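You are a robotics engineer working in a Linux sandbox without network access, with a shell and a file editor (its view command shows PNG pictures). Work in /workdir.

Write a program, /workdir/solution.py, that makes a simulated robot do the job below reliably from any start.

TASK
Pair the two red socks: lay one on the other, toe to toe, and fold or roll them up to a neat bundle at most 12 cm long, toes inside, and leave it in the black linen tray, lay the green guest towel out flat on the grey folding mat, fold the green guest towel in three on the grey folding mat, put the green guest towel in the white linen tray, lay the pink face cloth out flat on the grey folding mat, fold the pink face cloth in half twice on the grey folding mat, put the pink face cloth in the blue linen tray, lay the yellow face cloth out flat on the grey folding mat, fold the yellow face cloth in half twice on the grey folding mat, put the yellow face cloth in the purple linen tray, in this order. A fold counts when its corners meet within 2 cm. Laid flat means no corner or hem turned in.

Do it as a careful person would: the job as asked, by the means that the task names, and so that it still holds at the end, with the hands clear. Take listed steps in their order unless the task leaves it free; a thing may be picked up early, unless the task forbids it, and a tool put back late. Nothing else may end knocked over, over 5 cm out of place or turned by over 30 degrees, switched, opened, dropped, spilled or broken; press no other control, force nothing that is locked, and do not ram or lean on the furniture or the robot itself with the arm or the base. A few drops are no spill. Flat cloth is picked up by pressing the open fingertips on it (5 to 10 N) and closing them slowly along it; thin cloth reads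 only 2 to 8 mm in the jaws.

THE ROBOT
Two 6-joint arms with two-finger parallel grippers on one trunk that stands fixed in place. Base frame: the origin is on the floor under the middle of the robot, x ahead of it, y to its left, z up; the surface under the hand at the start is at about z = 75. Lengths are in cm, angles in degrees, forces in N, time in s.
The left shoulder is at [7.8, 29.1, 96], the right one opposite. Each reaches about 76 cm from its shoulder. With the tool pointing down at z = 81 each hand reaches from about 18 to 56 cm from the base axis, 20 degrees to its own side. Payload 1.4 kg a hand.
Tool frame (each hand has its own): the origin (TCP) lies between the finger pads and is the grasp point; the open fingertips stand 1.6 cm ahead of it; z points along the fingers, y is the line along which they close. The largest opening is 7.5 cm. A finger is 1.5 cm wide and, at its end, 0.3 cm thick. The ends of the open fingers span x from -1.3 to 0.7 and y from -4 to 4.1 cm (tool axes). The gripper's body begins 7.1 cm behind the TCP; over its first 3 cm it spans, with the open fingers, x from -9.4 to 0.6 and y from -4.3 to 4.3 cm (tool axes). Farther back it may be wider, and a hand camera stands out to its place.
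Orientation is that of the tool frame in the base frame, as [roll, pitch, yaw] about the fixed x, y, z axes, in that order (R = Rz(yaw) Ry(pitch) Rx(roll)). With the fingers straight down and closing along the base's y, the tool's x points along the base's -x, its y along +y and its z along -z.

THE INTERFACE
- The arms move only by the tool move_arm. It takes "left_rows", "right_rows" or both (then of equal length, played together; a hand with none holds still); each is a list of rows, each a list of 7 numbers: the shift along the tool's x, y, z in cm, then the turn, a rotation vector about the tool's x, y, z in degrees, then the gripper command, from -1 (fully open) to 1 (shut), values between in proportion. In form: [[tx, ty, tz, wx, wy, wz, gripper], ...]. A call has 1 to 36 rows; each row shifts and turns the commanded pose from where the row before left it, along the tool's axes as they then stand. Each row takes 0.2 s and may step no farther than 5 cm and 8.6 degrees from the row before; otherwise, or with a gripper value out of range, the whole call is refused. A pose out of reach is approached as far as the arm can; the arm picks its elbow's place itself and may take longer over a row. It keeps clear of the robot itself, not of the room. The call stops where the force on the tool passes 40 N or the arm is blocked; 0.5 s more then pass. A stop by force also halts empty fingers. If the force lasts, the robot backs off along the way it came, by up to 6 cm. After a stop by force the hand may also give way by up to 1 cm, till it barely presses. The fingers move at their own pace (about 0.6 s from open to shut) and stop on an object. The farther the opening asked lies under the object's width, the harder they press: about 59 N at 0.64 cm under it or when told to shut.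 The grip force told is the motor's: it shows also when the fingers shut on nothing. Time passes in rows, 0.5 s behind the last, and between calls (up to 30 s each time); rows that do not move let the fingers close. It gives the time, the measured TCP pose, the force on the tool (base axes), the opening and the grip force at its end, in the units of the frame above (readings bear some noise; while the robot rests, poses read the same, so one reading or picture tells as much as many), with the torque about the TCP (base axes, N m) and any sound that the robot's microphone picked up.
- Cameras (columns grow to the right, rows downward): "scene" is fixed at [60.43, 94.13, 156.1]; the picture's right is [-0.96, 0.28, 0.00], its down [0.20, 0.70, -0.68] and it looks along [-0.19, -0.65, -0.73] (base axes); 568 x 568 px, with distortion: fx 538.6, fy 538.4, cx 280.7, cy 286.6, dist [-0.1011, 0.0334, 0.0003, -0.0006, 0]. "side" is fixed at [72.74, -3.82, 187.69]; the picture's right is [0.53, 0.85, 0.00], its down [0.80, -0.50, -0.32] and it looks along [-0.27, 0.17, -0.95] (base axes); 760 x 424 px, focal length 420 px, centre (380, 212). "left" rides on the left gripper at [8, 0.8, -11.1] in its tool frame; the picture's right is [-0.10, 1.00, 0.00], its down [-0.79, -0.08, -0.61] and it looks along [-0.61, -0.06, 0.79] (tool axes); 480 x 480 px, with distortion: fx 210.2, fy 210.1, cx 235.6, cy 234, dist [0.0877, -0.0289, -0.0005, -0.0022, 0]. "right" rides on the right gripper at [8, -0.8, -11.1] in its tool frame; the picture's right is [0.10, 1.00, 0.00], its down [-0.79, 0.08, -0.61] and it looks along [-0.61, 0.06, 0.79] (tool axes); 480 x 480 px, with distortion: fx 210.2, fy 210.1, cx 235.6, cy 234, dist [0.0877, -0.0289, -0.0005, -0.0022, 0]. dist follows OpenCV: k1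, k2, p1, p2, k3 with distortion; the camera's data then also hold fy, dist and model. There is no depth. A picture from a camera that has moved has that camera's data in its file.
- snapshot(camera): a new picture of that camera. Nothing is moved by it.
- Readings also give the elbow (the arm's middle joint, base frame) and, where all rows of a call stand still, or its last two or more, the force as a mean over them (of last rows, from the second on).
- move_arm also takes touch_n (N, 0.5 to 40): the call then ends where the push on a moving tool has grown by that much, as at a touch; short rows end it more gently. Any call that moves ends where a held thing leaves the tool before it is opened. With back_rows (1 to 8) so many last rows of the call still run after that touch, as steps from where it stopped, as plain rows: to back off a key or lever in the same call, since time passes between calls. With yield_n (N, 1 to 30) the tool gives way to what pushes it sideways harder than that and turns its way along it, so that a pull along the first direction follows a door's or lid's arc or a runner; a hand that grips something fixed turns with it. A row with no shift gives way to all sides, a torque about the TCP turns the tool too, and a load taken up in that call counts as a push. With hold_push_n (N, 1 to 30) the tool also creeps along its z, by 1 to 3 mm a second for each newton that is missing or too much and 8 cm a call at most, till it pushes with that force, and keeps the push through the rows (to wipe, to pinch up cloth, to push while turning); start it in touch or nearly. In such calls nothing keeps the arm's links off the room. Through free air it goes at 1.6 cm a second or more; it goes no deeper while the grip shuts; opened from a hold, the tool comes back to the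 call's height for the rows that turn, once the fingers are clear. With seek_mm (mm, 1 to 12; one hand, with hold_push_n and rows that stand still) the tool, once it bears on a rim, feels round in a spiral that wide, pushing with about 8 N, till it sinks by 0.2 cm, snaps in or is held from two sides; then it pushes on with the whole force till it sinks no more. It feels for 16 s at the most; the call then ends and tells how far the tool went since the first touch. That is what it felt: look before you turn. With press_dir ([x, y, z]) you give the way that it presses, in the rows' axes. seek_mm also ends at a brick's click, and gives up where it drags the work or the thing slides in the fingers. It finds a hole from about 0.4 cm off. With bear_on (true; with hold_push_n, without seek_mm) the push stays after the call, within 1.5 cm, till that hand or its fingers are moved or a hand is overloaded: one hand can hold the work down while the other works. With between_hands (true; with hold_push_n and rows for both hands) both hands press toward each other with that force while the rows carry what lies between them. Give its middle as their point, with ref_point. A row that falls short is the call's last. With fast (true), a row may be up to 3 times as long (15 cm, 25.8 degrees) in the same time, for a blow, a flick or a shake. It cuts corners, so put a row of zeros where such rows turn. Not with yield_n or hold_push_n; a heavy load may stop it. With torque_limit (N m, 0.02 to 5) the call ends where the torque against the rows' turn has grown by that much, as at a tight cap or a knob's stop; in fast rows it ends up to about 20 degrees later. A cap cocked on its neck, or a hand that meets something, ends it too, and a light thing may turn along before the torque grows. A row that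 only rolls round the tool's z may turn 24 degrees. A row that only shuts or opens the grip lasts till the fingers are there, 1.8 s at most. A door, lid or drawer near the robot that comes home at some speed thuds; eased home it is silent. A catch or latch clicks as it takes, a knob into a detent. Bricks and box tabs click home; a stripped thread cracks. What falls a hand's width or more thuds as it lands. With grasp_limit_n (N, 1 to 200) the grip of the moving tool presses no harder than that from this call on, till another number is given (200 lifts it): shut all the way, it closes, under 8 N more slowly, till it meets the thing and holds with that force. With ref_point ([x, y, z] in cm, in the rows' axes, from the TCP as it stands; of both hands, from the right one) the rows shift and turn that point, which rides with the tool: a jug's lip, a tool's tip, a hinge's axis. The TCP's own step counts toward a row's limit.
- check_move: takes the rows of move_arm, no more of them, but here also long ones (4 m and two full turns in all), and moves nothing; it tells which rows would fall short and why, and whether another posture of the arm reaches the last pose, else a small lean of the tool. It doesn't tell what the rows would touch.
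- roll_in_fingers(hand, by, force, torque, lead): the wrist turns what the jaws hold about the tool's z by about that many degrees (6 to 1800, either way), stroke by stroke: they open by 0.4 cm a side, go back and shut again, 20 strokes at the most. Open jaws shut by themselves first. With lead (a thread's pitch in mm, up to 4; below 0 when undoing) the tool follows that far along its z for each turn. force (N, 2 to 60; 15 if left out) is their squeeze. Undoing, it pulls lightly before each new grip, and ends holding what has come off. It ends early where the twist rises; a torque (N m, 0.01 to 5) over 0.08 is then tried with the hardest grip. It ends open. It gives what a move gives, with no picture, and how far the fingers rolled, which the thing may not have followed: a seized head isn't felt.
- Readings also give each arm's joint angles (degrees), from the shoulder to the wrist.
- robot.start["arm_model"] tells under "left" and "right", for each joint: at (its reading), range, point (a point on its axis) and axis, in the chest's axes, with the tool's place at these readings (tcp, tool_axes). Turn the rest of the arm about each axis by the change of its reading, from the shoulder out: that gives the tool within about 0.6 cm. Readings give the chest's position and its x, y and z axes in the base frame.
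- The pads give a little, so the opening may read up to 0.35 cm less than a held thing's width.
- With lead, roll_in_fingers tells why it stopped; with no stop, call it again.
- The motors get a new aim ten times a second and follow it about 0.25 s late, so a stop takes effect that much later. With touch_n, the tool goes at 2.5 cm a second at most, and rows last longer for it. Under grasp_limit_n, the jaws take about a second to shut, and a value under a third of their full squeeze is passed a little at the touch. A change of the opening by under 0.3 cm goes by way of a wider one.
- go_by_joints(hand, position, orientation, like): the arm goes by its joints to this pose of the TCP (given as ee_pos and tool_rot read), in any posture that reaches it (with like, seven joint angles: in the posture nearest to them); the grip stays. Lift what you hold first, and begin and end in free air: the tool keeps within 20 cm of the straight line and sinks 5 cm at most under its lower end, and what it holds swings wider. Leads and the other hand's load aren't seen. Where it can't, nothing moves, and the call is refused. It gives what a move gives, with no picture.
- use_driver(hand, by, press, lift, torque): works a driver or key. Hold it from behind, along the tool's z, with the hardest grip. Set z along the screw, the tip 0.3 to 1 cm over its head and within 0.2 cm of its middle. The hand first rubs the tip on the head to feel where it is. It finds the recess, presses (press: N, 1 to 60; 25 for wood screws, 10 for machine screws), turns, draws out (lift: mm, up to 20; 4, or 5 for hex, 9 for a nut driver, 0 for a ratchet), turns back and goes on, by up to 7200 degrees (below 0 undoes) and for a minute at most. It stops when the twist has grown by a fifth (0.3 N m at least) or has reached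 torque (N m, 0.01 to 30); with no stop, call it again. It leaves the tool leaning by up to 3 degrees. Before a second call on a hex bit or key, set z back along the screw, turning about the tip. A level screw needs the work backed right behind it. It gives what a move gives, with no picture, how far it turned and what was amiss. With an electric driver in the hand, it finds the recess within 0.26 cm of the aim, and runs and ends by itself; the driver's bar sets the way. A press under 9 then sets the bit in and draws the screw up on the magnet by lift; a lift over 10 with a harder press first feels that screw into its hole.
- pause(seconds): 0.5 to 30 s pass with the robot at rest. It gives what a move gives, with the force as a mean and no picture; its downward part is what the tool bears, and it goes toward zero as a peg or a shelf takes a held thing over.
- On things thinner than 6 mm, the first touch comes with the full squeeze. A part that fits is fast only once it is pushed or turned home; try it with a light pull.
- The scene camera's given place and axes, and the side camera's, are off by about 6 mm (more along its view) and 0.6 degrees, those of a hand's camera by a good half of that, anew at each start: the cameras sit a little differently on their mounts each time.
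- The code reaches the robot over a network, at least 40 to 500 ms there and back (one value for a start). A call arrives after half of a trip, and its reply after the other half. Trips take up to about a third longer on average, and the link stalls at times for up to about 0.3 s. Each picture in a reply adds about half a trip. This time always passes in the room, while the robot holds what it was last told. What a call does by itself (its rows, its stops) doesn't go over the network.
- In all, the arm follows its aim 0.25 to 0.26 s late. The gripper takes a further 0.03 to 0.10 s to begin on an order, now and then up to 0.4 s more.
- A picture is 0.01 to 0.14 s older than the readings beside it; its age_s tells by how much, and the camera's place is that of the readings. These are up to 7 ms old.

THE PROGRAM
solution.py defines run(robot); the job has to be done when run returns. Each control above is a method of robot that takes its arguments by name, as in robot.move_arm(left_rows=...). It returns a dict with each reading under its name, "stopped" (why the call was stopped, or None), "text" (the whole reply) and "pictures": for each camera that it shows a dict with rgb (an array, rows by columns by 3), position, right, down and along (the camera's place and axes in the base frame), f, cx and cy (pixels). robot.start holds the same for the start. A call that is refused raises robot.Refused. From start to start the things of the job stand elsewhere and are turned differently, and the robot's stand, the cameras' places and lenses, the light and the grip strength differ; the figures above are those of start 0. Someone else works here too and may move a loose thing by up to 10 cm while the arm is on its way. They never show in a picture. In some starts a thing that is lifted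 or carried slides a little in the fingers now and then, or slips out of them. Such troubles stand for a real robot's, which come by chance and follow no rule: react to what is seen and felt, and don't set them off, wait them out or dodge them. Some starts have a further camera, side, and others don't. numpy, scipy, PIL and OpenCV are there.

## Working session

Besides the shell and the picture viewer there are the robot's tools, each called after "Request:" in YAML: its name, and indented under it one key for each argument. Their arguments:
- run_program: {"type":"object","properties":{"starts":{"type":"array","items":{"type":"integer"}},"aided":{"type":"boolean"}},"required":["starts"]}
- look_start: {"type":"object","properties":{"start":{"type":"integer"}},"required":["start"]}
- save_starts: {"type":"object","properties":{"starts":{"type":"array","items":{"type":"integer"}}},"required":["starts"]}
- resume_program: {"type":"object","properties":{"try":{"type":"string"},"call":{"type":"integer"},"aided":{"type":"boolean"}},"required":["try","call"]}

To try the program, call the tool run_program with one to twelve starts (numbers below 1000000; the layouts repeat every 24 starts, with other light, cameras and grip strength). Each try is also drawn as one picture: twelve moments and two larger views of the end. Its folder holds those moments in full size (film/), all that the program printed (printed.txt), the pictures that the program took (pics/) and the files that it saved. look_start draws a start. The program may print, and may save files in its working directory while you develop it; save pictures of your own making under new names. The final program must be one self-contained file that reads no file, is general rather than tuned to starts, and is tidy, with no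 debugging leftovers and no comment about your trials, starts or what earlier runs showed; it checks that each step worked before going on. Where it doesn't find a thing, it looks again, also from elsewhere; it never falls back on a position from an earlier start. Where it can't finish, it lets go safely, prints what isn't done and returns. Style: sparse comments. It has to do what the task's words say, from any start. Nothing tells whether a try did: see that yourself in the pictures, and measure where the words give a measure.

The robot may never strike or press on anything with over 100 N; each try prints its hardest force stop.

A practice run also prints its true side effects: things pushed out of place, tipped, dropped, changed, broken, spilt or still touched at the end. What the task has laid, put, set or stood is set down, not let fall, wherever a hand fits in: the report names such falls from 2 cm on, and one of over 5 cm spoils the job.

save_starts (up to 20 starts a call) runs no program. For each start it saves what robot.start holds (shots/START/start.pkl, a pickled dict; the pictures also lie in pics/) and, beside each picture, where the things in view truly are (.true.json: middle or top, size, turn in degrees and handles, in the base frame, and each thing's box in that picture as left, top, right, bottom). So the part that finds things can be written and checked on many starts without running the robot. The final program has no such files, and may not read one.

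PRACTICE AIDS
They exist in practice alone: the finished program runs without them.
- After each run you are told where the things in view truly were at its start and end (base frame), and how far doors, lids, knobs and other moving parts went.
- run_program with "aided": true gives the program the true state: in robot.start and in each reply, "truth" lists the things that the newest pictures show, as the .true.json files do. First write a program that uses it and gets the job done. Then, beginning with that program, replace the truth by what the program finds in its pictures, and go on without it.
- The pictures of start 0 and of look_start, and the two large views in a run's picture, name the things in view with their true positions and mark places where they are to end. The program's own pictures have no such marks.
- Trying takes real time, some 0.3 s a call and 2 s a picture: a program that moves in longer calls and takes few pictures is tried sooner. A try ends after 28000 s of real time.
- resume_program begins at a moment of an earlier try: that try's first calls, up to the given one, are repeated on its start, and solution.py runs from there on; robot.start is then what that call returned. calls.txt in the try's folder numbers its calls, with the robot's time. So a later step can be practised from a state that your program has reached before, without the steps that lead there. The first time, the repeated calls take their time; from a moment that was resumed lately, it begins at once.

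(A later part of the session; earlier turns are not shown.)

```bash
cd /workdir && cat src/h_fold.py
```

```text
# ---------------------------------------------------------------- folding and putting away

BITE = 2.6  # from the cloth's edge to the inner finger
LAYER = 0.55
SKEWS = (10, 30, 45, 60, 75)  # how far from square to the edge the fingers may close on a corner
HAUL_Z, HAUL_SLACK = 12.0, 4.9  # a towel hauled at this height trails by that much


def arcs(grips, height, arc, count=9):
    """For each grip the way over to where it ends, `height` above the mat."""
    paths = {}
    for h, g in grips.items():
        start = g.tip + at(g.spot.haul, 0)
        way = at(g.ends, MAT_Z + height) - start
        paths[h] = [(start + way * (1 - math.cos(t)) / 2 + UP * arc * norm(way) / 2 * math.sin(t), g.turned(t / math.pi))
                    for t in np.linspace(0, math.pi, count + 1)[1:]]
        if norm(g.spot.haul):
            lifts = [(g.tip + UP * 7 + at(unit(way) * 2.5, 0), 0), (start + UP * HAUL_Z + at(unit(way) * HAUL_SLACK, 0), 0),
                     (start + UP * 7.5 + at(unit(way) * 3.2, 0), 0.15)]
            paths[h][:count // 3 - 1] = [(p, g.turned(t)) for p, t in lifts]
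    return paths


def corner_facing(quad, way):
    return int((quad @ way).argmax())


class Folder(Spreader):
    """Folds linen and lays it into its tray."""

    def plan_over(self, spots):
        """Cost and grips for turning these spots over, with either hand at each."""
        plans = []
        for hands in (HANDS, HANDS[::-1]):
            cost, grips = self.plan_pinch(dict(zip(hands, spots)))
            plans.append((cost if cost >= BLOCKED else cost + self.route(arcs(grips, 1.2, 0.6, 3))[0], grips))
        return cheapest(plans)

    def plan_fold(self, quad, k, goals, layers=1, haul=0.0):
        """Cost, grips and outward heading for laying the corners of side k on their goals, after a haul toward that side."""
        (a, b, c, d), out, across = np.roll(quad, -k, 0), outward(quad)[k], unit(goals[1] - goals[0])
        best = (9 * BLOCKED, None)
        for skews in sorted(itertools.product(SKEWS, repeat=2), key=sum):
            if sum(skews) / 40 >= best[0]:
                break
            spots = []
            for s, corner, goal, mark, skew in zip((1, -1), (a, b), goals, (d, c), skews):
                bite = BITE + 0.4 * self.misses(corner)
                spots.append(Spot(corner + bite * (s * unit(b - a) - out), heading(out) - s * skew, 6,
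                                  bite / np.abs(toward(skew)).max() + 1.0, layers, 4.0 if layers == 1 else 18.0,
                                  goal + bite * (s * across - perp(across)) + haul * out, 2 * s * skew, True, mark, haul * out))
            cost, grips = self.plan_over(spots)
            best = cheapest([best, (cost + sum(skews) / 40, grips)])
        return (*best, out)

    def plan_narrow_fold(self, quad, way, crease):
        """The same for one hand and the short, double side that faces `way`; it is taken near its open corner."""
        k = side_facing(quad, way)
        (a, b, c, d), out = np.roll(quad, -k, 0), outward(quad)[k]
        corner, along, goal = min(((a, unit(b - a), d), (b, unit(a - b), c)), key=lambda end: end[0] @ crease)
        bite, inset = BITE + 0.1 + 0.4 * self.misses(corner), self.robot.vary("inset", 3.0, 4.0)
        spot = Spot(corner + inset * along - bite * out, heading(out), 6, bite + 1.0, 2, 18.0,
                    goal + inset * along + (bite - self.robot.vary("past", 0.0, 0.5)) * out, over=True, mark=goal)
        return (*self.plan_over([spot]), out)

    def drift(self, outline, grips):
        """How far the cloth under each hand's goal has been dragged, seen with the flap in the air."""
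        cameras = list(grips) + ["scene"] * any(norm(g.spot.haul) > 0 for g in grips.values())
        views, shifts = [self.look(name, **({"own": False} if name in HANDS else {})) for name in cameras], {}
        for h, g in grips.items():
            close = Patch(views if len(views) > len(grips) else views[cameras.index(h):][:1], outline.patch.colour,
                          g.spot.mark + g.spot.haul, 6, outline.patch.z)
            close.origin = close.origin - g.spot.haul
            shift, off = outline.patch.shift_to(close, g.spot.mark, 3.5 + 1.5 * (norm(g.spot.haul) > 0))
            self.robot.say("drift", h, shift, off, close.seen.mean())  #DEV
            if off < 0.08 and close.at(rectangle(g.spot.mark, 0, (3, 3)), close.seen.astype(np.float32)).min() > 0.5:
                shifts[h] = shift
        self.robot.keep("drift", views); self.robot.drifted(outline, grips, shifts)  #DEV
        return {h: at(shifts.get(h, next(iter(shifts.values()), (0, 0))), 0) for h in grips}

    def turn_over(self, outline, grips, height, arc):
        if not self.pinch(outline, grips):
            return False
        paths = arcs(grips, height, arc)
        if all(g.spot.mark is not None for g in grips.values()):
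            self.carry({h: path[:-3] for h, path in paths.items()}, 2.5)
            paths = {h: [(p + shift, R) for p, R in paths[h][-3:]] for h, shift in self.drift(outline, grips).items()}
        self.carry(paths, 2.5)
        self.robot.say("over", *[x for h in grips for x in (self.tip(h) - paths[h][-1][0], self.force(h), self.gap(h))]); self.robot.ended(outline, grips)  #DEV
        self.let_go(grips, 3.0)
        return True

    def inspect(self, linen, around, size, layers, stage):
        """The piece's outline, if it is a neat rectangle of that size."""
        outline = self.survey(linen.colour, around, CLOTH_Z + 0.25 * (layers - 1))[0]
        quad = outline.quad()
        neat = outline.misfit(quad) < 1.2 + self.slack and off_square(quad, size) < 1.8 + self.slack
        neat = self.robot.note(stage, linen, outline, neat, size=size)  #DEV
        if not neat:
            raise Upset(f"the {linen.name} lies askew")
        return outline

    def fold(self, linen, outline, plan, layers, sizes, stage):
        """Makes the fold that `plan` finds for the piece's corners. Returns the outline and the way the crease faces."""
        self.robot.fresh()  #DEV
        for _ in range(4):
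            cost, grips, crease = plan(outline.quad())
            self.robot.planned(stage, linen, outline, cost, grips, crease)  #DEV
            if cost >= BLOCKED:
                break
            if self.turn_over(outline, grips, 0.75 + LAYER * layers[0], 0.55 + 0.05 * (len(grips) == 1)):
                middle = np.mean([g.ends for g in grips.values()], 0)
                hauled = outline.pts + next(iter(grips.values())).spot.haul
                return self.inspect(linen, hauled[(hauled - middle) @ crease < 11], sizes[1], layers[1], stage), crease
            outline = self.inspect(linen, outline.pts, sizes[0], layers[0], "again")
        raise Upset(f"can't get hold of the {linen.name}")

    def fold_in_four(self, linen, outline):
        """Returns the outline, its size and layers, and a function that finds where to lift it."""
        whole, half, quarter = (np.divide(linen.size, parts) for parts in ((1, 1), (1, 2), (2, 2)))
        side = toward(self.world.x[2] + 90)

        def first(quad):
            # set off toward the side that stays put, the top layer comes out even when it has gone round the second fold
            k = side_facing(quad, toward(self.world.x[2]))
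            goals = np.roll(quad, -k, 0)[:1:-1] + self.robot.vary("tuck", 0.8, 0.4) * side + self.robot.vary("short", 0.3) * outward(quad)[k]
            return self.plan_fold(quad, k, goals)

        def second(quad):
            plans = [self.plan_narrow_fold(quad, s * side, crease) for s in (-1, 1)]
            return plans[0] if plans[0][0] < BLOCKED else plans[1]

        def handles(quad):
            by = self.robot.vary("by", "mid", "corner")
            k, corner = side_facing(quad, -spine), quad[corner_facing(quad, -spine - crease)]
            if by == "corner":
                return [(corner, unit(corner - quad.mean(0)), self.robot.vary("cbite", 5.0))]
            return [(np.roll(quad, -k, 0)[:2].mean(0) - self.robot.vary("off", 0.0, 1.0) * crease, outward(quad)[k], self.robot.vary("sbite", 3.5))]

        outline, crease = self.fold(linen, outline, first, (1, 2), (whole, half), "half")
        self.robot.corner_looks(outline, [-crease + s * side for s in (1, -1)])  #DEV
        outline, spine = self.fold(linen, outline, second, (2, 4), (half, quarter), "quarter")
        self.robot.corner_looks(outline, [-crease - spine])  #DEV
        return outline, quarter, 4, handles

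    def fold_in_three(self, linen, outline):
        whole, part, third = (np.multiply(linen.size, (share, 1)) for share in (1, 2 / 3, 1 / 3))
        inward = toward(self.world.x[2] - math.copysign(90, self.world.x[1]))

        def haul(quad, k, flap):
            """How far to draw the towel in for both hands to reach its outer end, with the crease still on the mat."""
            ends = (quad - self.on_mat(0, 0)) @ inward
            return min(max(np.abs(quad[:, 1]).max() - 17, 4.0), MAT_SIZE[1] / 2 - 2 - (ends.max() - flap))

        def first(quad):
            k = side_facing(quad, inward)
            a, b, c, d = np.roll(quad, -k, 0)
            goals = np.array([d, c]) + outward(quad)[k] * (third[0] + self.robot.vary("short", 0.8))
            return self.plan_fold(quad, k, goals, 1, haul(quad, k, third[0] - 0.4))

        def second(quad):
            plans = []
            for layers, way in ((1, -crease), (2, crease)):
                k = side_facing(quad, way)
                goals = np.roll(quad, -k, 0)[:1:-1] + outward(quad)[k] * self.robot.vary("short", 0.3)
                plans.append(self.plan_fold(quad, k, goals, layers, haul(quad, k, third[0]) * (layers - 1)))
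                if plans[-1][0] < BLOCKED:
                    break
            return plans[-1]

        def handles(quad):
            ks = [side_facing(quad, s * perp(crease)) for s in (1, -1)]
            return [(np.roll(quad, -k, 0)[:2].mean(0), outward(quad)[k], self.robot.vary("sbite", 3.2)) for k in ks]

        outline, crease = self.fold(linen, outline, first, (1, 2), (whole, part), "part")
        outline, spine = self.fold(linen, outline, second, (2, 3), (part, third), "third")
        self.robot.corner_looks(outline, [-spine + s * perp(spine) for s in (1, -1)])  #DEV
        return outline, third, 3, handles

    def plan_stow(self, quad, handles, layers, tray):
        """Cost, grips, the heading along which to lay the piece into the tray, and how much of it hangs."""
        plans, k = [], sides(quad).argmax()
        lie = heading(quad[(k + 1) % 4] - quad[k] + quad[(k + 2) % 4] - quad[(k + 3) % 4])
        for (edge, out, bite), side in itertools.product(handles, range(0, 4, 1 + (tray.size[0] > tray.size[1]))):
            shortest, bite = wrap(tray.yaw + 90 * side - lie), min(bite + 0.4 * self.misses(edge), 5.2)
            for h, turn in itertools.product(HANDS, (shortest, shortest - math.copysign(360, shortest))):
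                spot = Spot(edge - bite * out, heading(out), 8, bite + 0.8, layers, self.robot.vary("sdip", 9.0) * layers, turn=turn)
                way = heading(out) + turn
                spot.ends = tray.centre + rot([0, 0, turn])[:2, :2] @ (spot.point - quad.mean(0)) + self.robot.vary("ahead", 0.0) * toward(way)
                if abs(turn) < 230 and norm(spot.ends - arm_base(h)) < 70:
                    cost, grips = self.plan_pinch({h: spot})
                    R, hang = grips[h].turned(1), ((spot.point - quad) @ out).max()
                    cost += 2 * self.route({h: [(at(spot.ends - toward(way) * hang, MAT_Z + hang + 5), R),
                                                (at(spot.ends, MAT_Z + 1.5), R)]})[0]
                    plans.append((cost + abs(turn) / 180, grips, way, hang))
        return cheapest(plans + [(99.0, None, 0.0, 0.0)])

    def moved_tray(self, hand, tray):
        """How far the tray has been turned, if it was moved, judged from the hand that hovers over it and the fixed camera."""
        centre, yaw = tray.centre, tray.yaw
        views = [self.look(hand), self.look("scene")]
        seen = tray.update(views)
        self.robot.keep("recheck", views); self.robot.say("recheck", seen, tray.centre - centre, self.robot.tray_error(tray))  #DEV
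        if not seen or norm(tray.centre - centre) < 2.5:
            tray.centre, tray.yaw = centre, yaw
        return wrap(tray.yaw - yaw, 90)

    def lay_in(self, grips, tray, way, hang, layers):
        """Peels the piece off the mat, carries it hanging and lays it into the tray, trailing."""
        (h, grip), = grips.items()
        back, top = at(toward(grip.out + 180), 0), MAT_Z + hang + 5.5
        drag, ends = self.robot.vary("drag", 0.5) + hang / 25, grip.ends - tray.centre
        peel = self.robot.vary("peel", 0.6)
        up = [grip.tip + (peel * back + UP) * hang * t for t in (0.3, 0.6, 0.9)]
        over = spaced([up[-1], at(up[-1], top), at(grip.ends - toward(way) * (hang + drag - 1), top)])
        shares = np.r_[[0] * len(up), np.linspace(0, 1, len(over))]
        self.carry({h: [(p, grip.turned(t)) for p, t in zip(up + over, shares)]}, 3.5)
        turn = self.moved_tray(h, tray)
        self.robot.track("hang", h)  #DEV
        ahead, R = at(toward(way + turn), 0), rot([0, 0, turn]) @ grip.turned(1)
        R2 = tipped(ahead[:2], -self.robot.vary("tilt", 0)) @ R
        end = at(tray.centre, MAT_Z + 0.6 + 0.25 * layers) + rot([0, 0, turn]) @ at(ends, 0)
        run, fall = ahead * (hang + drag - 1), UP * (hang - 1)
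        down = [(at(end - run, top), R)] + [(end - run * (1 - t - 0.3 * t * (1 - t)) + fall * (1 - t + 0.3 * t * (1 - t)),
                                             between((end, R), (end, R2), t)[1]) for t in np.linspace(0, 1, 6)]
        self.carry({h: down}, 2.0)
        self.robot.say("in", self.tip(h) - end, self.force(h), self.gap(h)); self.robot.track("laid", h); self.robot.extra_look(grips)  #DEV
        self.let_go(grips, self.robot.vary("open", 2.5), {h: ahead[:2] * self.robot.vary("leave", 0.0)})

    def stow(self, linen, outline, size, layers, handles):
        tray = self.find_tray(linen.tray)
        self.robot.fresh()  #DEV
        for _ in range(4):
            quad = outline.quad()
            cost, grips, way, hang = self.plan_stow(quad, handles(quad), layers, tray)
            if cost >= BLOCKED:
                self.robot.say('blocked', cost, self.robot.V)  #DEV
                middles = (quad + np.roll(quad, -1, 0)) / 2
                cost, grips, way, hang = self.plan_stow(quad, list(zip(middles, outward(quad), [3.5] * 4)), layers, tray)
                self.robot.V["by"] = (0, "any")  #DEV
            self.robot.planned("stow", linen, outline, cost, grips, toward(way))  #DEV
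            if cost >= 2 * BLOCKED:
                raise Failed(f"can't bring the {linen.name} to the {linen.tray} linen tray")
            if self.pinch(outline, grips):
                self.robot.track("shut", *grips); self.robot.extra_look(grips)  #DEV
                self.lay_in(grips, tray, way, hang, layers)
                outline = self.inspect(linen, tray.corners(), size, layers, "stowed")
                self.robot.track("stowed", *grips); self.robot.say("placed", (outline.centre - tray.centre) @ toward(way), (outline.centre - tray.centre) @ toward(way + 90), tray.beyond(outline.pts).max())  #DEV
                if tray.beyond(outline.pts).max() < 1.0 + self.slack:
                    return
                break
            outline = self.inspect(linen, outline.pts, size, layers, "again")
        raise Upset(f"the {linen.name} isn't in its tray")

    def do_linen(self, linen):
        fold = self.fold_in_three if linen.size[0] > linen.size[1] else self.fold_in_four
        for attempt, self.slack in enumerate((0.0, 0.0, 0.0, 0.3, 0.6, 1.0)):
            try:
                return self.stow(linen, *fold(linen, self.lay_out(linen, attempt > 0)))
            except Upset as upset:
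                self.robot.say("UPSET", upset)  #DEV
                self.stand_down()
        raise Failed(f"the {linen.name} won't fold neatly")
```

```bash
cd /workdir && sed -n 160,228p src/d_rig.py && sed -n 1,22p src/f_hands.py && cat src/g_cloth.py
```

```text
            for h, track in tracks.items():
                p, R = self.command[h]
                rows[h + "_rows"] = []
                for i in range(first, min(first + 36, count)):
                    *pose, g = track[min(i, len(track) - 1)]
                    p2, R2, _ = forward(h, self.world.read_joints(h, *pose))
                    shift, turn = R.T @ (p2 - p), rotvec(R.T @ R2)
                    share = 1 / max(1.0, norm(shift) / 4.95, norm(turn) / 8.5)
                    shift, turn = shift * share * (norm(shift) > 0.02), turn * share * (norm(turn) > 0.05)
                    rows[h + "_rows"].append([float(v) for v in (*shift, *turn, g)])
                    p, R = p + R @ shift, R @ rot(turn)
                self.command[h], self.grip[h] = (p, R), g
            self.now = self.robot.move_arm(**rows, **options)
            why = self.now["stopped"] or next((s for s in self.now["text"].split("\n") if "out of reach" in s), None)
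            if not why:
                first += 36
                continue
            for h in tracks:
                self.command[h] = self.reading(h)
            row = re.search(r"row (\d+)", why)
            if not (onward and row and ("out of reach" in why or "left the tool" in why)):
                return why
            first, onward = first + max(1, int(row.group(1))), onward - 1
        return None

    def go(self, poses, step, grip=None, ease=False, **options):
        """Straight through each hand's list of poses, at `step` cm a row at most; the hands pass theirs together."""
        ways = {h: [self.aim(h)] + p for h, p in poses.items()}
        legs = np.max([[max(norm(b[0] - a[0]) / step, norm(rotvec(a[1].T @ b[1])) / 7.8,
                            np.abs(wrap(inverse(h, *b) - inverse(h, *a)))[:3].max() / 8, 1e-3)
                        for a, b in zip(way, way[1:])] for h, way in ways.items()], 0)
        clock = np.r_[0, np.cumsum(legs)]
        marks = np.linspace(0, clock[-1], math.ceil(clock[-1]) + 1)[1:]
        if ease:
            marks = np.r_[marks[:-1], clock[-1] - marks[0] * vec(0.35, 0, 0)]
        stops = np.interp(marks, clock, np.arange(len(clock)) * (1 - 1e-9))
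        return self.play({h: [(*between(way[int(s)], way[int(s) + 1], s % 1), self.grip[h] if grip is None else grip)
                              for s in stops] for h, way in ways.items()}, **options)

    def carry(self, paths, step=3.5, **options):
        """paths: hand -> list of (fingertip, axes wished for)."""
        why = self.go(self.route(paths)[1], step, onward=4, **options)
        if why and "as much as was asked" not in why:
            raise Upset(why)

    def travel(self, goals):
        """Takes empty hands to their goals; a hand without one stands aside."""
        here, aside = {h: self.aim(h) for h in HANDS}, {h: parked(h) for h in HANDS}
        goals = {**aside, **goals}
        plans = [[goals]] + [[{h: goals[h]}, goals] for h in HANDS] + [[{h: aside[h]}, goals] for h in HANDS]
        best = (-1e9, None)
        for plan in plans + [[aside, goals]] + [[{h: aside[h]}, aside, {h: goals[h]}, goals] for h in HANDS]:
            state, legs = dict(here), []
            for leg in plan:
                leg = {h: g for h, g in leg.items() if norm(g[0] - state[h][0]) + norm(g[1] - state[h][1]) > 0.05
                       and not (g is aside[h] and norm(g[0] - state[h][0]) < 3)}
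                if leg:
                    legs.append(self.swing(state, leg))
                    state.update(leg)
            room = min((leg[1] for leg in legs), default=0.0)
            if room > best[0]:
                best = (room, legs)
            if room >= 0:
                break
        for poses, _ in best[1]:
            why = self.go(poses, 4.4, OPEN, ease=True, onward=3)
            if why:
                return why
        return None
# ---------------------------------------------------------------- handling cloth

HOVER = 4.0
EMPTY_GAP = 0.09
FINGER_EDGES = np.array([(0.7, 0.3, 0), (-1.3, 0.3, 0), (0.7, 1.1, -2.7), (-2.6, 1.1, -2.7)])  # at its tip and at a rim's height
TRAY_SIZES = {"black": (16.0, 16.0), "white": (30.0, 17.2), "blue": (15.8, 15.8), "purple": (15.8, 15.8)}


def spaced(points, step=7.0):
    """The polyline after its first point, with no leg longer than `step`."""
    return [p for a, b in zip(points, points[1:]) for p in np.linspace(a, b, math.ceil(norm(b - a) / step + 1e-6) + 1)[1:]]


def cheapest(plans):
    return min(plans, key=lambda plan: plan[0])


class Spot:
    """Where to pinch: one finger lands on `point`, on so many layers, the other `opening` farther toward the heading
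    `out`, which may be missed by `give` degrees. The cloth there is to go to `ends`, turned by `turn`, and flipped if
    `over`. The outer finger dips by `dip` degrees, to get under the cloth's edge. `mark` is a corner to aim by, `haul`
    how far the whole piece is drawn along first, and `least` the opening at which the fingers stop."""
# ---------------------------------------------------------------- laying out

CORNER_BITE = 3.0  # from a corner's tip to the inner finger


class Linen:
    def __init__(self, colour, kind, size, tray):
        self.colour, self.name, self.size, self.tray = colour, f"{colour} {kind}", size, tray
        self.diagonal = math.hypot(*size)


class Spreader(Hands):
    """Opens crumpled cloth and lays it flat on the mat."""

    def corner_spot(self, corner, give, **more):
        bite = CORNER_BITE + 0.8 * self.misses(corner.point)
        return Spot(corner.point - bite * toward(corner.out), corner.out, give, bite + 0.6, **more)

    def pair_spots(self, left, right):
        """Spots for two corners, with the turn that brings each to point outward when the cloth is laid."""
        spots, turn = {}, wrap(self.world.x[2] + 90 - heading(left.point - right.point))
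        for h, c in zip(HANDS, (left, right)):
            out = wrap(SIDE[h] * (c.out + turn) - 90) + 90
            twist = SIDE[h] * ((125 if out > 60 else -55) - out)
            spots[h] = self.corner_spot(c, 40, ends=self.on_mat(0, 12 * SIDE[h]), turn=turn + twist)
        return spots

    def any_hold(self, outline, bound_for=None):
        """Grips for one hand wherever the piece can be reached."""
        inner = outline.cells[::max(1, len(outline.cells) // 40)]
        spots = [Spot(p, heading(p - outline.centre), 90, 4.5, 2, 0.0) for p in inner[outline.distance(inner) > 1.0]]
        hands = [h for h in HANDS if bound_for is None or norm(bound_for - arm_base(h)) < 62] or HANDS
        plans = [(*self.plan_pinch({h: s}), s.point) for s in spots for h in hands]
        cost, grips, _ = min(plans, key=lambda p: p[0] + 3 * self.misses(p[2]) - norm(p[2] - outline.centre) / 10,
                             default=(BLOCKED, None, None))
        if cost >= BLOCKED:
            raise Failed(f"can't reach the {outline.patch.colour} cloth")
        return grips

    def next_hold(self, linen, outline, expected, spent, pairs):
        """The grips, for one hand or two, that promise to open the cloth most; `spent` places were just held together."""
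        (long, short), options = linen.size, []
        rated = [(c, c.chance(expected) * 0.5 ** self.misses(c.point)) for c in outline.corners()]
        self.robot.oracle(linen, rated, expected)  #DEV
        for i, (a, chance) in enumerate(rated):
            worth = 0.12 * chance + 0.001 * norm(a.point - outline.centre) * 0.5 ** self.misses(a.point)
            options += [(worth, {h: self.corner_spot(a, 60)}) for h in HANDS]
            for b, its_chance in rated[:i * pairs]:
                d = norm(a.point - b.point)
                on_edge = outline.distance(np.linspace(a.point, b.point, 12)).max() < 2.5
                worth = 0.3 if d > long + 1.5 else 1.0 if d > long - 4 and on_edge else 0.45 if d > short + 1.5 else 0.35
                if long > short + 5 and d < short + 1.5:
                    worth = 0.05 if on_edge and d > short - 4 else 0.2
                if all(any(norm(c.point - p) < 4 for p in spent) for c in (a, b)):
                    worth *= 0.3
                if d > 12:
                    options += [(worth * chance * its_chance, self.pair_spots(*pair)) for pair in ((a, b), (b, a))]
        best = (0.003, None)
        for worth, spots in sorted(options, key=lambda o: -o[0]):
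            if worth <= best[0]:
                break
            cost, grips = self.plan_pinch(spots)
            if len(spots) == 2:
                cost += (wrap(heading(spots["left"].point - spots["right"].point) - 90) / 70) ** 2
            if cost < BLOCKED:
                best = max(best, (worth / (1 + 0.08 * cost + (cost / 5) ** 4), grips), key=lambda o: o[0])
        return best[1] or self.any_hold(outline)

    def drape(self, grips, length, lanes=(0, -3, 3), ways=range(0, 360, 15)):
        """Lets cloth hang from one hand and lays it on the mat, trailing. Returns where its two ends should be."""
        (hand, grip), = grips.items()
        best = (1e9,)
        for way, share, x, y in itertools.product(ways, (1.0, 0.85, 0.7), lanes, (-8, -4, 0, 4, 8)):
            half = toward(way) * share * (length - 2) / 2
            ends = self.on_mat(x, y) + np.array([-half, half])
            own = np.linalg.norm(ends - arm_base(hand), axis=1)
            both = np.linalg.norm(ends[np.argsort(-ends[:, 1])] - [arm_base(h) for h in HANDS], axis=1)
            beyond = np.r_[self.overhang(ends) + 1, own - 55, 24 - own, both - 52, 23 - ends[:, 0], 2 * (5 - self.tray_room(ends))]
            cost = (np.maximum(beyond, 0).sum() + 14 * (1 - share) + 3 * toward(way)[0] ** 2 + abs(x - lanes[0]) / 3
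                    + norm(ends[0] - grip.tip[:2]) / 40)
            best = min(best, (cost, way, ends), key=lambda o: o[0])
        _, way, (tail, head) = best
        facing = heading(head - arm_base(hand)) + wrap(way + 90 - heading(head - arm_base(hand)), 180)
        top = at(tail - 2 * toward(way), MAT_Z + length - 1)
        up = spaced([grip.tip, grip.tip + 5 * UP, at(grip.tip + 0.2 * (top - grip.tip), MAT_Z + 18), top])
        down = spaced([top, at(head - 2 * toward(way), MAT_Z + 2.5), at(head, MAT_Z + 1.2)])
        twist = wrap(facing - heading(head - arm_base(hand))) - wrap(grip.yaw - heading(grip.tip[:2] - arm_base(hand)))
        frames = [tool_frame(heading(p[:2] - arm_base(hand)) + wrap(grip.yaw - heading(grip.tip[:2] - arm_base(hand))) + t * twist)
                  for p, t in zip(up, np.linspace(0, 1, len(up)))]
        self.carry({hand: list(zip(up + down, frames + [tool_frame(facing)] * len(down)))}, 4.5)
        self.let_go(grips)
        return [head + 2 * toward(way), tail]

    def berth(self, span, depth):
        """Where on the mat to set down the middle between two hands that hold the near edge."""
        room = max(0.0, (MAT_SIZE[1] - span) / 2 - 3.7)
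        x, y = (5.6 if span > 30 else 5.0) - depth / 2, np.clip(-self.world.x[1], -room, room)
        while y > -room - 1.7 and self.tray_room(self.on_mat(x, y + span / 2)) < (5.3 if span > 30 else 8.8):
            y -= 0.25
        return at(self.on_mat(x, y), MAT_Z + 0.9)

    def abreast(self, grips, middles, spans, shares=1):
        """Paths for two hands, by the points between them, their distance and the share of the turn made."""
        angle = heading(grips["left"].tip - grips["right"].tip)
        turn, (spans, shares) = wrap(self.world.x[2] + 90 - angle), (np.broadcast_to(a, len(middles)) for a in (spans, shares))
        return {h: [(m + at(toward(angle + t * turn), 0) * s * SIDE[h] / 2, grips[h].turned(t))
                    for m, s, t in zip(middles, spans, shares)] for h in HANDS}

    def hoist(self, grips, top, span):
        """Lifts cloth with both hands till it hangs across the robot's front."""
        start = (grips["left"].tip + grips["right"].tip) / 2
        up = spaced([start, start + 4 * UP, at(start + 0.3 * (top - start), MAT_Z + 16), top], 6)
        self.carry(self.abreast(grips, up, span, np.linspace(0, 1, len(up))), 4.0)

    def spread(self, grips, width, depth):
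        """Lifts cloth by two corners, draws it taut and lays it down trailing. Returns where those corners lie."""
        span, behind = norm(grips["left"].tip - grips["right"].tip) - 1.0, at(toward(self.world.x[2]), 0)
        top = self.berth(max(span, width - 4), depth) + behind * (depth + 0.5) + UP * (depth - 0.5)
        self.hoist(grips, top, span)
        if self.holding(HANDS):
            self.carry(self.abreast(grips, [top] * 3, np.linspace(span, math.hypot(width, depth) - 2, 4)[1:]), 1.0, touch_n=5.0)
            span = norm(self.tip("left") - self.tip("right")) - 0.8
        self.robot.say("taut", span, self.gap("left"), self.gap("right"))  #DEV
        span = min(span, MAT_SIZE[1] - 6.5)
        end = self.berth(max(span, width - 4), depth)
        self.carry(self.abreast(grips, [top] + spaced([top, end + 3 * behind + 1.5 * UP, end], 6), span))
        held = [self.tip(h)[:2] + toward(self.world.x[2] + 125 * SIDE[h]) * 2 for h in HANDS if self.holding([h])]
        self.let_go(HANDS, 2.4, {h: toward(self.world.x[2] + 145 * SIDE[h]) * self.robot.vary("comb", 2.6) for h in HANDS})
        return held

    def clear_mat(self):
        """Moves aside other linen that has strayed onto the mat. False if there is none."""
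        for patch in self.other_cloth:
            for piece in patch.outlines(30):
                if (self.overhang(piece.cells) < -1).sum() * patch.cell ** 2 > 12:
                    piece = self.survey(patch.colour, piece.pts)[0]
                    place = min((self.on_mat(*p) for p in ((0, -34), (27, -20), (27, 6))), key=lambda p: norm(p - piece.centre))
                    grips = self.any_hold(piece, place)
                    self.robot.say("clear", patch.colour, piece.centre, place)  #DEV
                    if self.pinch(piece, grips):
                        (h, grip), = grips.items()
                        way = spaced([grip.tip, grip.tip + 24 * UP, at(place, MAT_Z + 24), at(place, MAT_Z + 5)])
                        self.carry({h: [(p, grip.turned(0)) for p in way]})
                        self.let_go(grips)
                    return True
        return False

    def lies_flat(self, linen, outline, slack):
        quad = outline.quad()
        self.robot.note("flat", linen, outline)  #DEV
        return (outline.misfit(quad) < 0.98 + slack and off_square(quad, linen.size) < 1.5 + 2 * slack
                and self.overhang(quad).max() < 1.5)

    def lay_out(self, linen, afresh):
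        """Brings the linen flat onto the mat, `afresh` even if it seems to lie so, and returns its outline."""
        expected, spent, two_handed, around = [], [], 0, self.world.mat(shrink=3) if afresh else None
        for turn in range(30):
            outline = self.survey(linen.colour, around)[0]
            around = outline.pts
            if turn % 4 < 2 and self.overhang(outline.centre) < 0 and self.clear_mat():
                continue
            if not afresh and self.lies_flat(linen, outline, np.interp(turn, (6, 24), (0, 0.5))):
                return outline
            self.robot.fresh()  #DEV
            grips = self.next_hold(linen, outline, expected, spent, two_handed < 4 + 4 * (outline.area > 0.88 * np.prod(linen.size)))
            self.robot.say("hold", *[x for h, g in grips.items() for x in (h, g.spot.point, g.out, g.spot.turn)])  #DEV
            if self.pinch(outline, grips):
                two_handed, afresh, around = (two_handed + 1) * (len(grips) == 2), False, self.world.mat(shrink=3)
                expected = self.spread(grips, *linen.size) if two_handed else self.drape(grips, linen.diagonal)
                spent = expected if two_handed else []
        raise Failed(f"the {linen.name} won't lie flat")
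```

```bash
cd /workdir && cat src/e_see.py src/j_job.py src/x_base.py src/x_t.py src/x_dev.py
```

```text
# ---------------------------------------------------------------- shapes

CLOTH_Z = 75.7
STEP = 0.25  # spacing of an outline's points


def cross(a, b):
    return a[..., 0] * b[..., 1] - a[..., 1] * b[..., 0]


def line_through(pts):
    mid = pts.mean(0)
    along = np.linalg.svd(pts - mid, full_matrices=False)[2][0]
    return mid, along * (1 if along @ (pts[-1] - pts[0]) >= 0 else -1)


def meeting(a, b):
    return a[0] + a[1] * cross(b[0] - a[0], b[1]) / (cross(a[1], b[1]) + 1e-9)


def likeness(ch, colour):
    """1 at the colour, -1 at any other; cloth says nothing about the mat or tray under it."""
    own = TINT_TABLE[TINT_NAMES.index("grey" if colour in GREYS else colour)]
    ways = [own - t for t in TINT_TABLE if (t != own).any()]
    like = np.clip(np.min([1 + (ch[..., :2] - own) @ w * (2 / (w @ w)) for w in ways], 0), -1, 1)
    if colour in GREYS:
        like = np.minimum(like, np.interp(ch[..., 2], *GREYS[colour]))
    if colour in CLOTH_COLOURS:
        return like
    return like * ~np.isin(nearest_tint(ch)[0], [TINT_NAMES.index(name) for name in CLOTH_COLOURS])


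class Patch:
    """A square of the table from above: over 0 where it has the colour, under 0 where not, 0 where unseen."""

    def __init__(self, views, colour, centre, half, z=CLOTH_Z, cell=0.2):
        self.origin, self.cell, self.views, self.colour, self.z = centre - half, cell, views, colour, z
        grid = raised(self.origin + cell * np.indices((round(2 * half / cell) + 1,) * 2).transpose(1, 2, 0), z)
        total, shade, weight = np.zeros((3,) + grid.shape[:2])
        for view in views:
            uv = view.project(grid)
            ch = sample(view.ch, uv)
            w = (sample(view.free, uv) > 0.99) * (view.K[0, 0] * (view.pos[2] - z) / ((grid - view.pos) ** 2).sum(-1)) ** 6
            total, shade, weight = total + w * likeness(ch, colour), shade + w * ch[..., 2], weight + w
        self.seen = weight > 0
        self.value, self.shade = ((a / np.maximum(weight, 1e-12)).astype(np.float32) for a in (total, shade))

    def at(self, pts, layer=None):
        return sample(self.value if layer is None else layer, ((pts - self.origin) / self.cell)[..., ::-1])

    def outlines(self, least=12.0):
        """The pieces of that colour, largest first."""
        disc = cv2.getStructuringElement(cv2.MORPH_ELLIPSE, (3, 3))
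        mask = cv2.morphologyEx((cv2.GaussianBlur(self.value, (0, 0), 0.6) > 0.02).astype(np.uint8), cv2.MORPH_OPEN, disc)
        labels, count = ndimage.label(mask)
        sizes = np.bincount(labels.ravel())[1:] * self.cell ** 2
        return [Outline(self, ndimage.binary_fill_holes(labels == k + 1)) for k in np.argsort(-sizes) if sizes[k] > least]

    def fit_rectangle(self, size, yaws, middle=0.15):
        """Score up to 1, centre and yaw of the rectangle whose border parts the colour best from the rest."""
        n, best = math.ceil((math.hypot(*size) / 2 + 2) / self.cell), (-2.0,)
        grid = self.cell * (np.indices((2 * n + 1,) * 2).transpose(1, 2, 0) - n)
        for yaw in yaws:
            out = (np.abs(grid @ rot([0, 0, yaw])[:2, :2]) - np.divide(size, 2)).max(-1)
            kernel = np.interp(out, (-2.5, -1.5, -0.2, 0.2, 1.2, 2.0), (middle, 1, 1, -1, -1, 0)).astype(np.float32)
            score = cv2.filter2D(self.value, -1, kernel / np.abs(kernel).sum(), borderType=cv2.BORDER_CONSTANT)
            place = self.origin + self.cell * np.array(np.unravel_index(score.argmax(), score.shape))
            best = max(best, (float(score.max()), place, yaw), key=lambda b: b[0])
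        return best

    def shift_to(self, close, point, radius=4.5, reach=3.0):
        """How far what lies around `point` has moved in a closer look, and how much is then left unexplained."""
        around = np.mgrid[-radius:radius + 0.1:0.3, -radius:radius + 0.1:0.3].reshape(2, -1).T
        around = around[np.linalg.norm(around, axis=1) < radius] + point
        shifts = np.mgrid[-reach:reach + 0.01:0.15, -reach:reach + 0.01:0.15].reshape(2, -1).T
        now, before = np.clip(2 * close.at(around), -1, 1), np.clip(2 * self.at(around - shifts[:, None]), -1, 1)
        off = (np.abs(now) * (now - before) ** 2).sum(1) / (4 * np.abs(now).sum() + 1e-6)
        k = (off + 0.006 * (shifts ** 2).sum(1)).argmin()
        return shifts[k], off[k]


class Corner:
    """A point where an outline turns sharply outward."""

    def __init__(self, outline, i):
        P = np.roll(outline.pts, -i, 0)
        lines = [line_through(side) for side in (P[-3:-13:-1], P[3:13])]
        apex = meeting(*lines)
        self.point = P[0] + (apex - P[0]) * min(1.0, 0.3 / (norm(apex - P[0]) + 1e-6))
        self.out = heading(lines[1][1]) + (heading(lines[0][1]) - heading(lines[1][1])) % 360 / 2 + 180
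        self.angle = (heading(P[-6] - P[0]) - heading(P[6] - P[0])) % 360
        self.run = min(STEP * int(np.argmax(np.r_[np.abs(cross(way[3:60] - mid, along)) > 0.5, True]))
                       for way, (mid, along) in zip((P[::-1], P), lines))
        near = outline.cells[np.linalg.norm(outline.cells - self.point, axis=1) < 3.5]
        near = near[outline.distance(near) > 0.4]
        self.ripple = float(outline.patch.at(near, outline.patch.shade).std()) if len(near) > 6 else 0.3

    def chance(self, expected):
        """Of being one of the cloth's own corners: those are sharp, smooth, straight-sided and where they were left."""
        off = min((norm(self.point - p) for p in expected), default=99.0)
        odds = (3.06 * math.exp(-(off / 3) ** 2) - 1.75 * np.clip(self.angle - 92, 0, 70) / 20
                - 0.87 * math.log(self.ripple + 0.02) + 1.06 * math.log(self.run + 1) - 1.7)
        return 1 / (1 + math.exp(-odds))


class Outline:
    """The border of a piece, counter-clockwise."""

    def __init__(self, patch, mask):
        self.patch, self.cells = patch, patch.origin + patch.cell * np.argwhere(mask)
        self.area, self.centre = len(self.cells) * patch.cell ** 2, self.cells.mean(0)
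        hidden = np.pad(~patch.seen, 1, constant_values=True)
        self.hidden = patch.origin + patch.cell * np.argwhere(mask & ndimage.binary_dilation(hidden, iterations=2)[1:-1, 1:-1])
        ring = max(cv2.findContours(mask.astype(np.uint8), cv2.RETR_EXTERNAL, cv2.CHAIN_APPROX_NONE)[0], key=len)
        ring = ndimage.gaussian_filter1d(patch.origin + patch.cell * ring[:, 0, ::-1], 1.0, axis=0, mode="wrap")
        ring = ring[::1 if cross(ring, np.roll(ring, -1, 0)).sum() > 0 else -1]
        ring = np.r_[ring, ring[:1]]
        run = np.r_[0, np.cumsum(np.linalg.norm(np.diff(ring, axis=0), axis=1))]
        marks = np.linspace(0, run[-1], max(48, round(run[-1] / STEP)), endpoint=False)
        self.pts = np.stack([np.interp(marks, run, ring[:, k]) for k in range(2)], 1)

    def corners(self):
        P, turn = self.pts, 0
        for k in (4, 9):
            a, b = P - np.roll(P, k, 0), np.roll(P, -k, 0) - P
            turn = turn + np.degrees(np.arctan2(cross(a, b), (a * b).sum(1))) / 2
        peaks = np.flatnonzero((turn == ndimage.maximum_filter1d(turn, 13, mode="wrap")) & (turn > 30))
        return [Corner(self, i) for i in peaks]

    def distance(self, pts):
        return np.linalg.norm(np.asarray(pts)[..., None, :] - self.pts, axis=-1).min(-1)

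    def length(self):
        return max(cv2.minAreaRect(self.pts.astype(np.float32))[1])

    def quad(self):
        """The four straight sides that fit best, as corners counter-clockwise."""
        (x, y), size, yaw = cv2.minAreaRect(self.pts.astype(np.float32))
        corners = rectangle(vec(x, y), yaw, size)
        for reach in (2.0, 0.7):
            lines = []
            for a, b in zip(corners, np.roll(corners, -1, 0)):
                along, rel = unit(b - a), self.pts - a
                t = rel @ along / (norm(b - a) + 1e-6)
                near = (t > 0.08) & (t < 0.92) & (np.abs(cross(along, rel)) < reach)
                line = line_through(self.pts[near][np.argsort(t[near])]) if near.sum() > 0.4 * norm(b - a) / STEP > 2 else None
                lines.append(line or (a, along))
            corners = np.array([meeting(lines[k - 1], lines[k]) for k in range(4)])
        return corners

    def misfit(self, corners):
        """How far the outline strays from a polygon."""
        return float(self.distance(np.linspace(corners, np.roll(corners, -1, 0), 25, endpoint=False)).max())


def sides(corners):
    return np.linalg.norm(np.roll(corners, -1, 0) - corners, axis=1)


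def outward(corners):
    """The outward normal of each side."""
    return (np.roll(corners, -1, 0) - corners)[:, ::-1] * [1, -1] / sides(corners)[:, None]


def side_facing(corners, way):
    return int((outward(corners) @ way).argmax())


def off_square(corners, size):
    """How far a quad's sides and diagonals are from those of a rectangle of that size."""
    lengths = min(np.abs(np.roll(sides(corners), k) - np.tile(size, 2)).max() for k in (0, 1))
    return max(lengths, abs(norm(corners[0] - corners[2]) - norm(corners[1] - corners[3])) / 2)


class Sock:
    """A flat sock: the middles of toe, bend and cuff, and the ways that foot and leg point."""

    def __init__(self, outline):
        self.outline, P, cells = outline, outline.pts, outline.cells
        span = np.linalg.norm(P[:, None] - P, axis=-1)
        i, j = np.unravel_index(span.argmax(), span.shape)
        chord, mid = unit(P[j] - P[i]), (P[i] + P[j]) / 2

        def beyond(point, way):
            t = (cells - point) @ way
            return cells[t > min(2.8, np.quantile(t, 0.8))]

        limbs = [beyond(mid, s * chord) for s in (1, -1)]
        for _ in range(2):
            lines = [line_through(limb) for limb in limbs]
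            lines = [(m, way * np.sign(way @ (m - mid))) for m, way in lines]
            self.bend = meeting(*lines) if abs(cross(lines[0][1], lines[1][1])) > 0.25 else outline.centre
            limbs = [beyond(self.bend, way) for _, way in lines]
        ends = []
        for limb, (m, way) in zip(limbs, lines):
            t = (limb - m) @ way
            last = limb[t > t.max() - 3].mean(0)
            ends.append(((t > t.max() - 1.3).sum(), last + way * (t.max() - (last - m) @ way), way))
        (_, self.toe, self.foot), (_, self.cuff, self.leg) = sorted(ends, key=lambda e: e[0])
        self.length = norm(self.toe - self.bend) + norm(self.cuff - self.bend)


class Tray:
    def __init__(self, colour, size):
        self.colour, self.size, self.centre, self.yaw = colour, size, None, 0.0

    def locate(self, views, centre, half):
        """Score, centre and yaw; only the tray's footprint has its colour at the heights of both rim and table."""
        rim, foot = (Patch(views, self.colour, centre, half, z, 0.5 if half > 40 else 0.25) for z in (RIM_Z, TABLE_Z + 0.3))
        rim.value = np.minimum(rim.value, foot.value)
        rim.value[:max(0, round((PLATE[0] - rim.origin[0]) / rim.cell))] = 0
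        yaw = rim.fit_rectangle(self.size, range(-90, 90, 6) if self.size[0] != self.size[1] else range(-45, 45, 6))[2]
        return rim.fit_rectangle(self.size, yaw + np.arange(-4, 5.0))

    def update(self, views, least=0.3):
        """Looks for the tray around its last place; False if it isn't seen there."""
        score, *place = self.locate(views, self.centre, max(self.size) / 2 + 13)
        if score > least:
            self.centre, self.yaw = place
        return score > least

    def corners(self, grow=0.0):
        return rectangle(self.centre, self.yaw, np.add(self.size, 2 * grow))

    def beyond(self, pts):
        """How far points lie outside the rim; below 0 inside."""
        return (np.abs((pts - self.centre) @ rot([0, 0, self.yaw])[:2, :2]) - np.divide(self.size, 2)).max(-1)
# ---------------------------------------------------------------- the job

LINENS = (Linen("green", "guest towel", (39.3, 25.2), "white"), Linen("pink", "face cloth", (24.5, 24.5), "blue"),
          Linen("yellow", "face cloth", (24.5, 24.5), "purple"))


def run(robot):
    valet = Valet(robot)
    steps = [("pairing the red socks and leaving them in the black tray", valet.do_socks)]
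    steps += [(f"folding the {linen.name} and putting it in the {linen.tray} tray", functools.partial(valet.do_linen, linen))
              for linen in LINENS]
    try:
        valet.get_bearings()
        while steps:
            steps[0][1]()
            steps.pop(0)
    except (Failed, Upset, robot.Refused) as trouble:
        print(f"Stopped: {trouble}. Not done: {'; '.join(name for name, _ in steps)}.")
    valet.stand_down()
import base64, zlib
class Exp(Valet):
    def restore(self):
        s=pickle.loads(zlib.decompress(base64.b64decode(STATES[self.robot.no]))); w=self.world
        w.x=np.array(s['x']); w.info=np.frombuffer(s['info'],np.float32).reshape(45,45).astype(float); w.cast={k:np.array(v) for k,v in s['cast'].items()}; w.fixed=s['fixed']
        w.info+=1e-3*np.eye(45)
        for c,(p,y) in s['trays'].items(): self.trays[c].centre,self.trays[c].yaw=None if p is None else np.array(p),y
        self.looks={h:3 for h in HANDS}; self.slack=0.5
    def C(self): return self.robot.true(self.L.name)
    def peek(self,tag,cams):
        for c in cams: self.robot.keep(tag,[self.look(c,**({'own':False} if c in HANDS else {}))])
        self.robot.say('PEEK',tag,self.C(),*[x for h in cams if h in HANDS for x in (h,self.tip(h),self.gap(h),self.force(h))])
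    def see(self,tag,around=None,layers=1):
        o=self.survey(self.L.colour,self.world.mat(shrink=4) if around is None else around,CLOTH_Z+0.25*(layers-1))[0]
        self.robot.say('SEE',tag,self.C(),sides(o.quad()),self.robot.T[self.L.name].get('top_z')); return o
def run(robot):
    tap=Tap(robot,1500); f=Exp(tap); tap.rig=f; f.restore(); f.L=LINENS[tap.no%3]
    try: trial(f,tap)
    except (Exception,TimeUp): tap.say('ABORT',traceback.format_exc()[-500:])
def trial(f,tap):
    run=int(os.getcwd().split('/')[-1][:3]); tap.use_oracle=6; tap.P.update(corners=0,extra=1,tuck=1.1,inset=3.0,past=0.9)
    tap.P.update({23:dict(by='corner',ahead=0.5,open=4.0),}[run])
    o=f.lay_out(f.L,True); f.stow(f.L,*f.fold_in_four(f.L,o))
def run(robot):
    tap=Tap(robot,CAP); f=Valet(tap); tap.rig=f; tap.use_oracle=ORACLE; tap.P.update(FIXED)
    try:
        f.get_bearings()
        tap.say('trays',*[x for t in f.found_trays() for x in (t.colour,t.centre,tap.tray_error(t))])
        for name,job in [('socks',f.do_socks)]+[(L.name,functools.partial(f.do_linen,L)) for L in LINENS]:
            try: tap.say('JOB',name); job(); tap.say('DONE',name)
            except Exception: tap.say('FAILED',traceback.format_exc()[-600:]); f.stand_down()
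        f.stand_down(); tap.say('END')
    except (Exception,TimeUp): tap.say('ABORT',traceback.format_exc()[-300:])
CAP=5000; ORACLE=4.0; FIXED=dict(extra=0,corners=1,sockslack=2.5)
```

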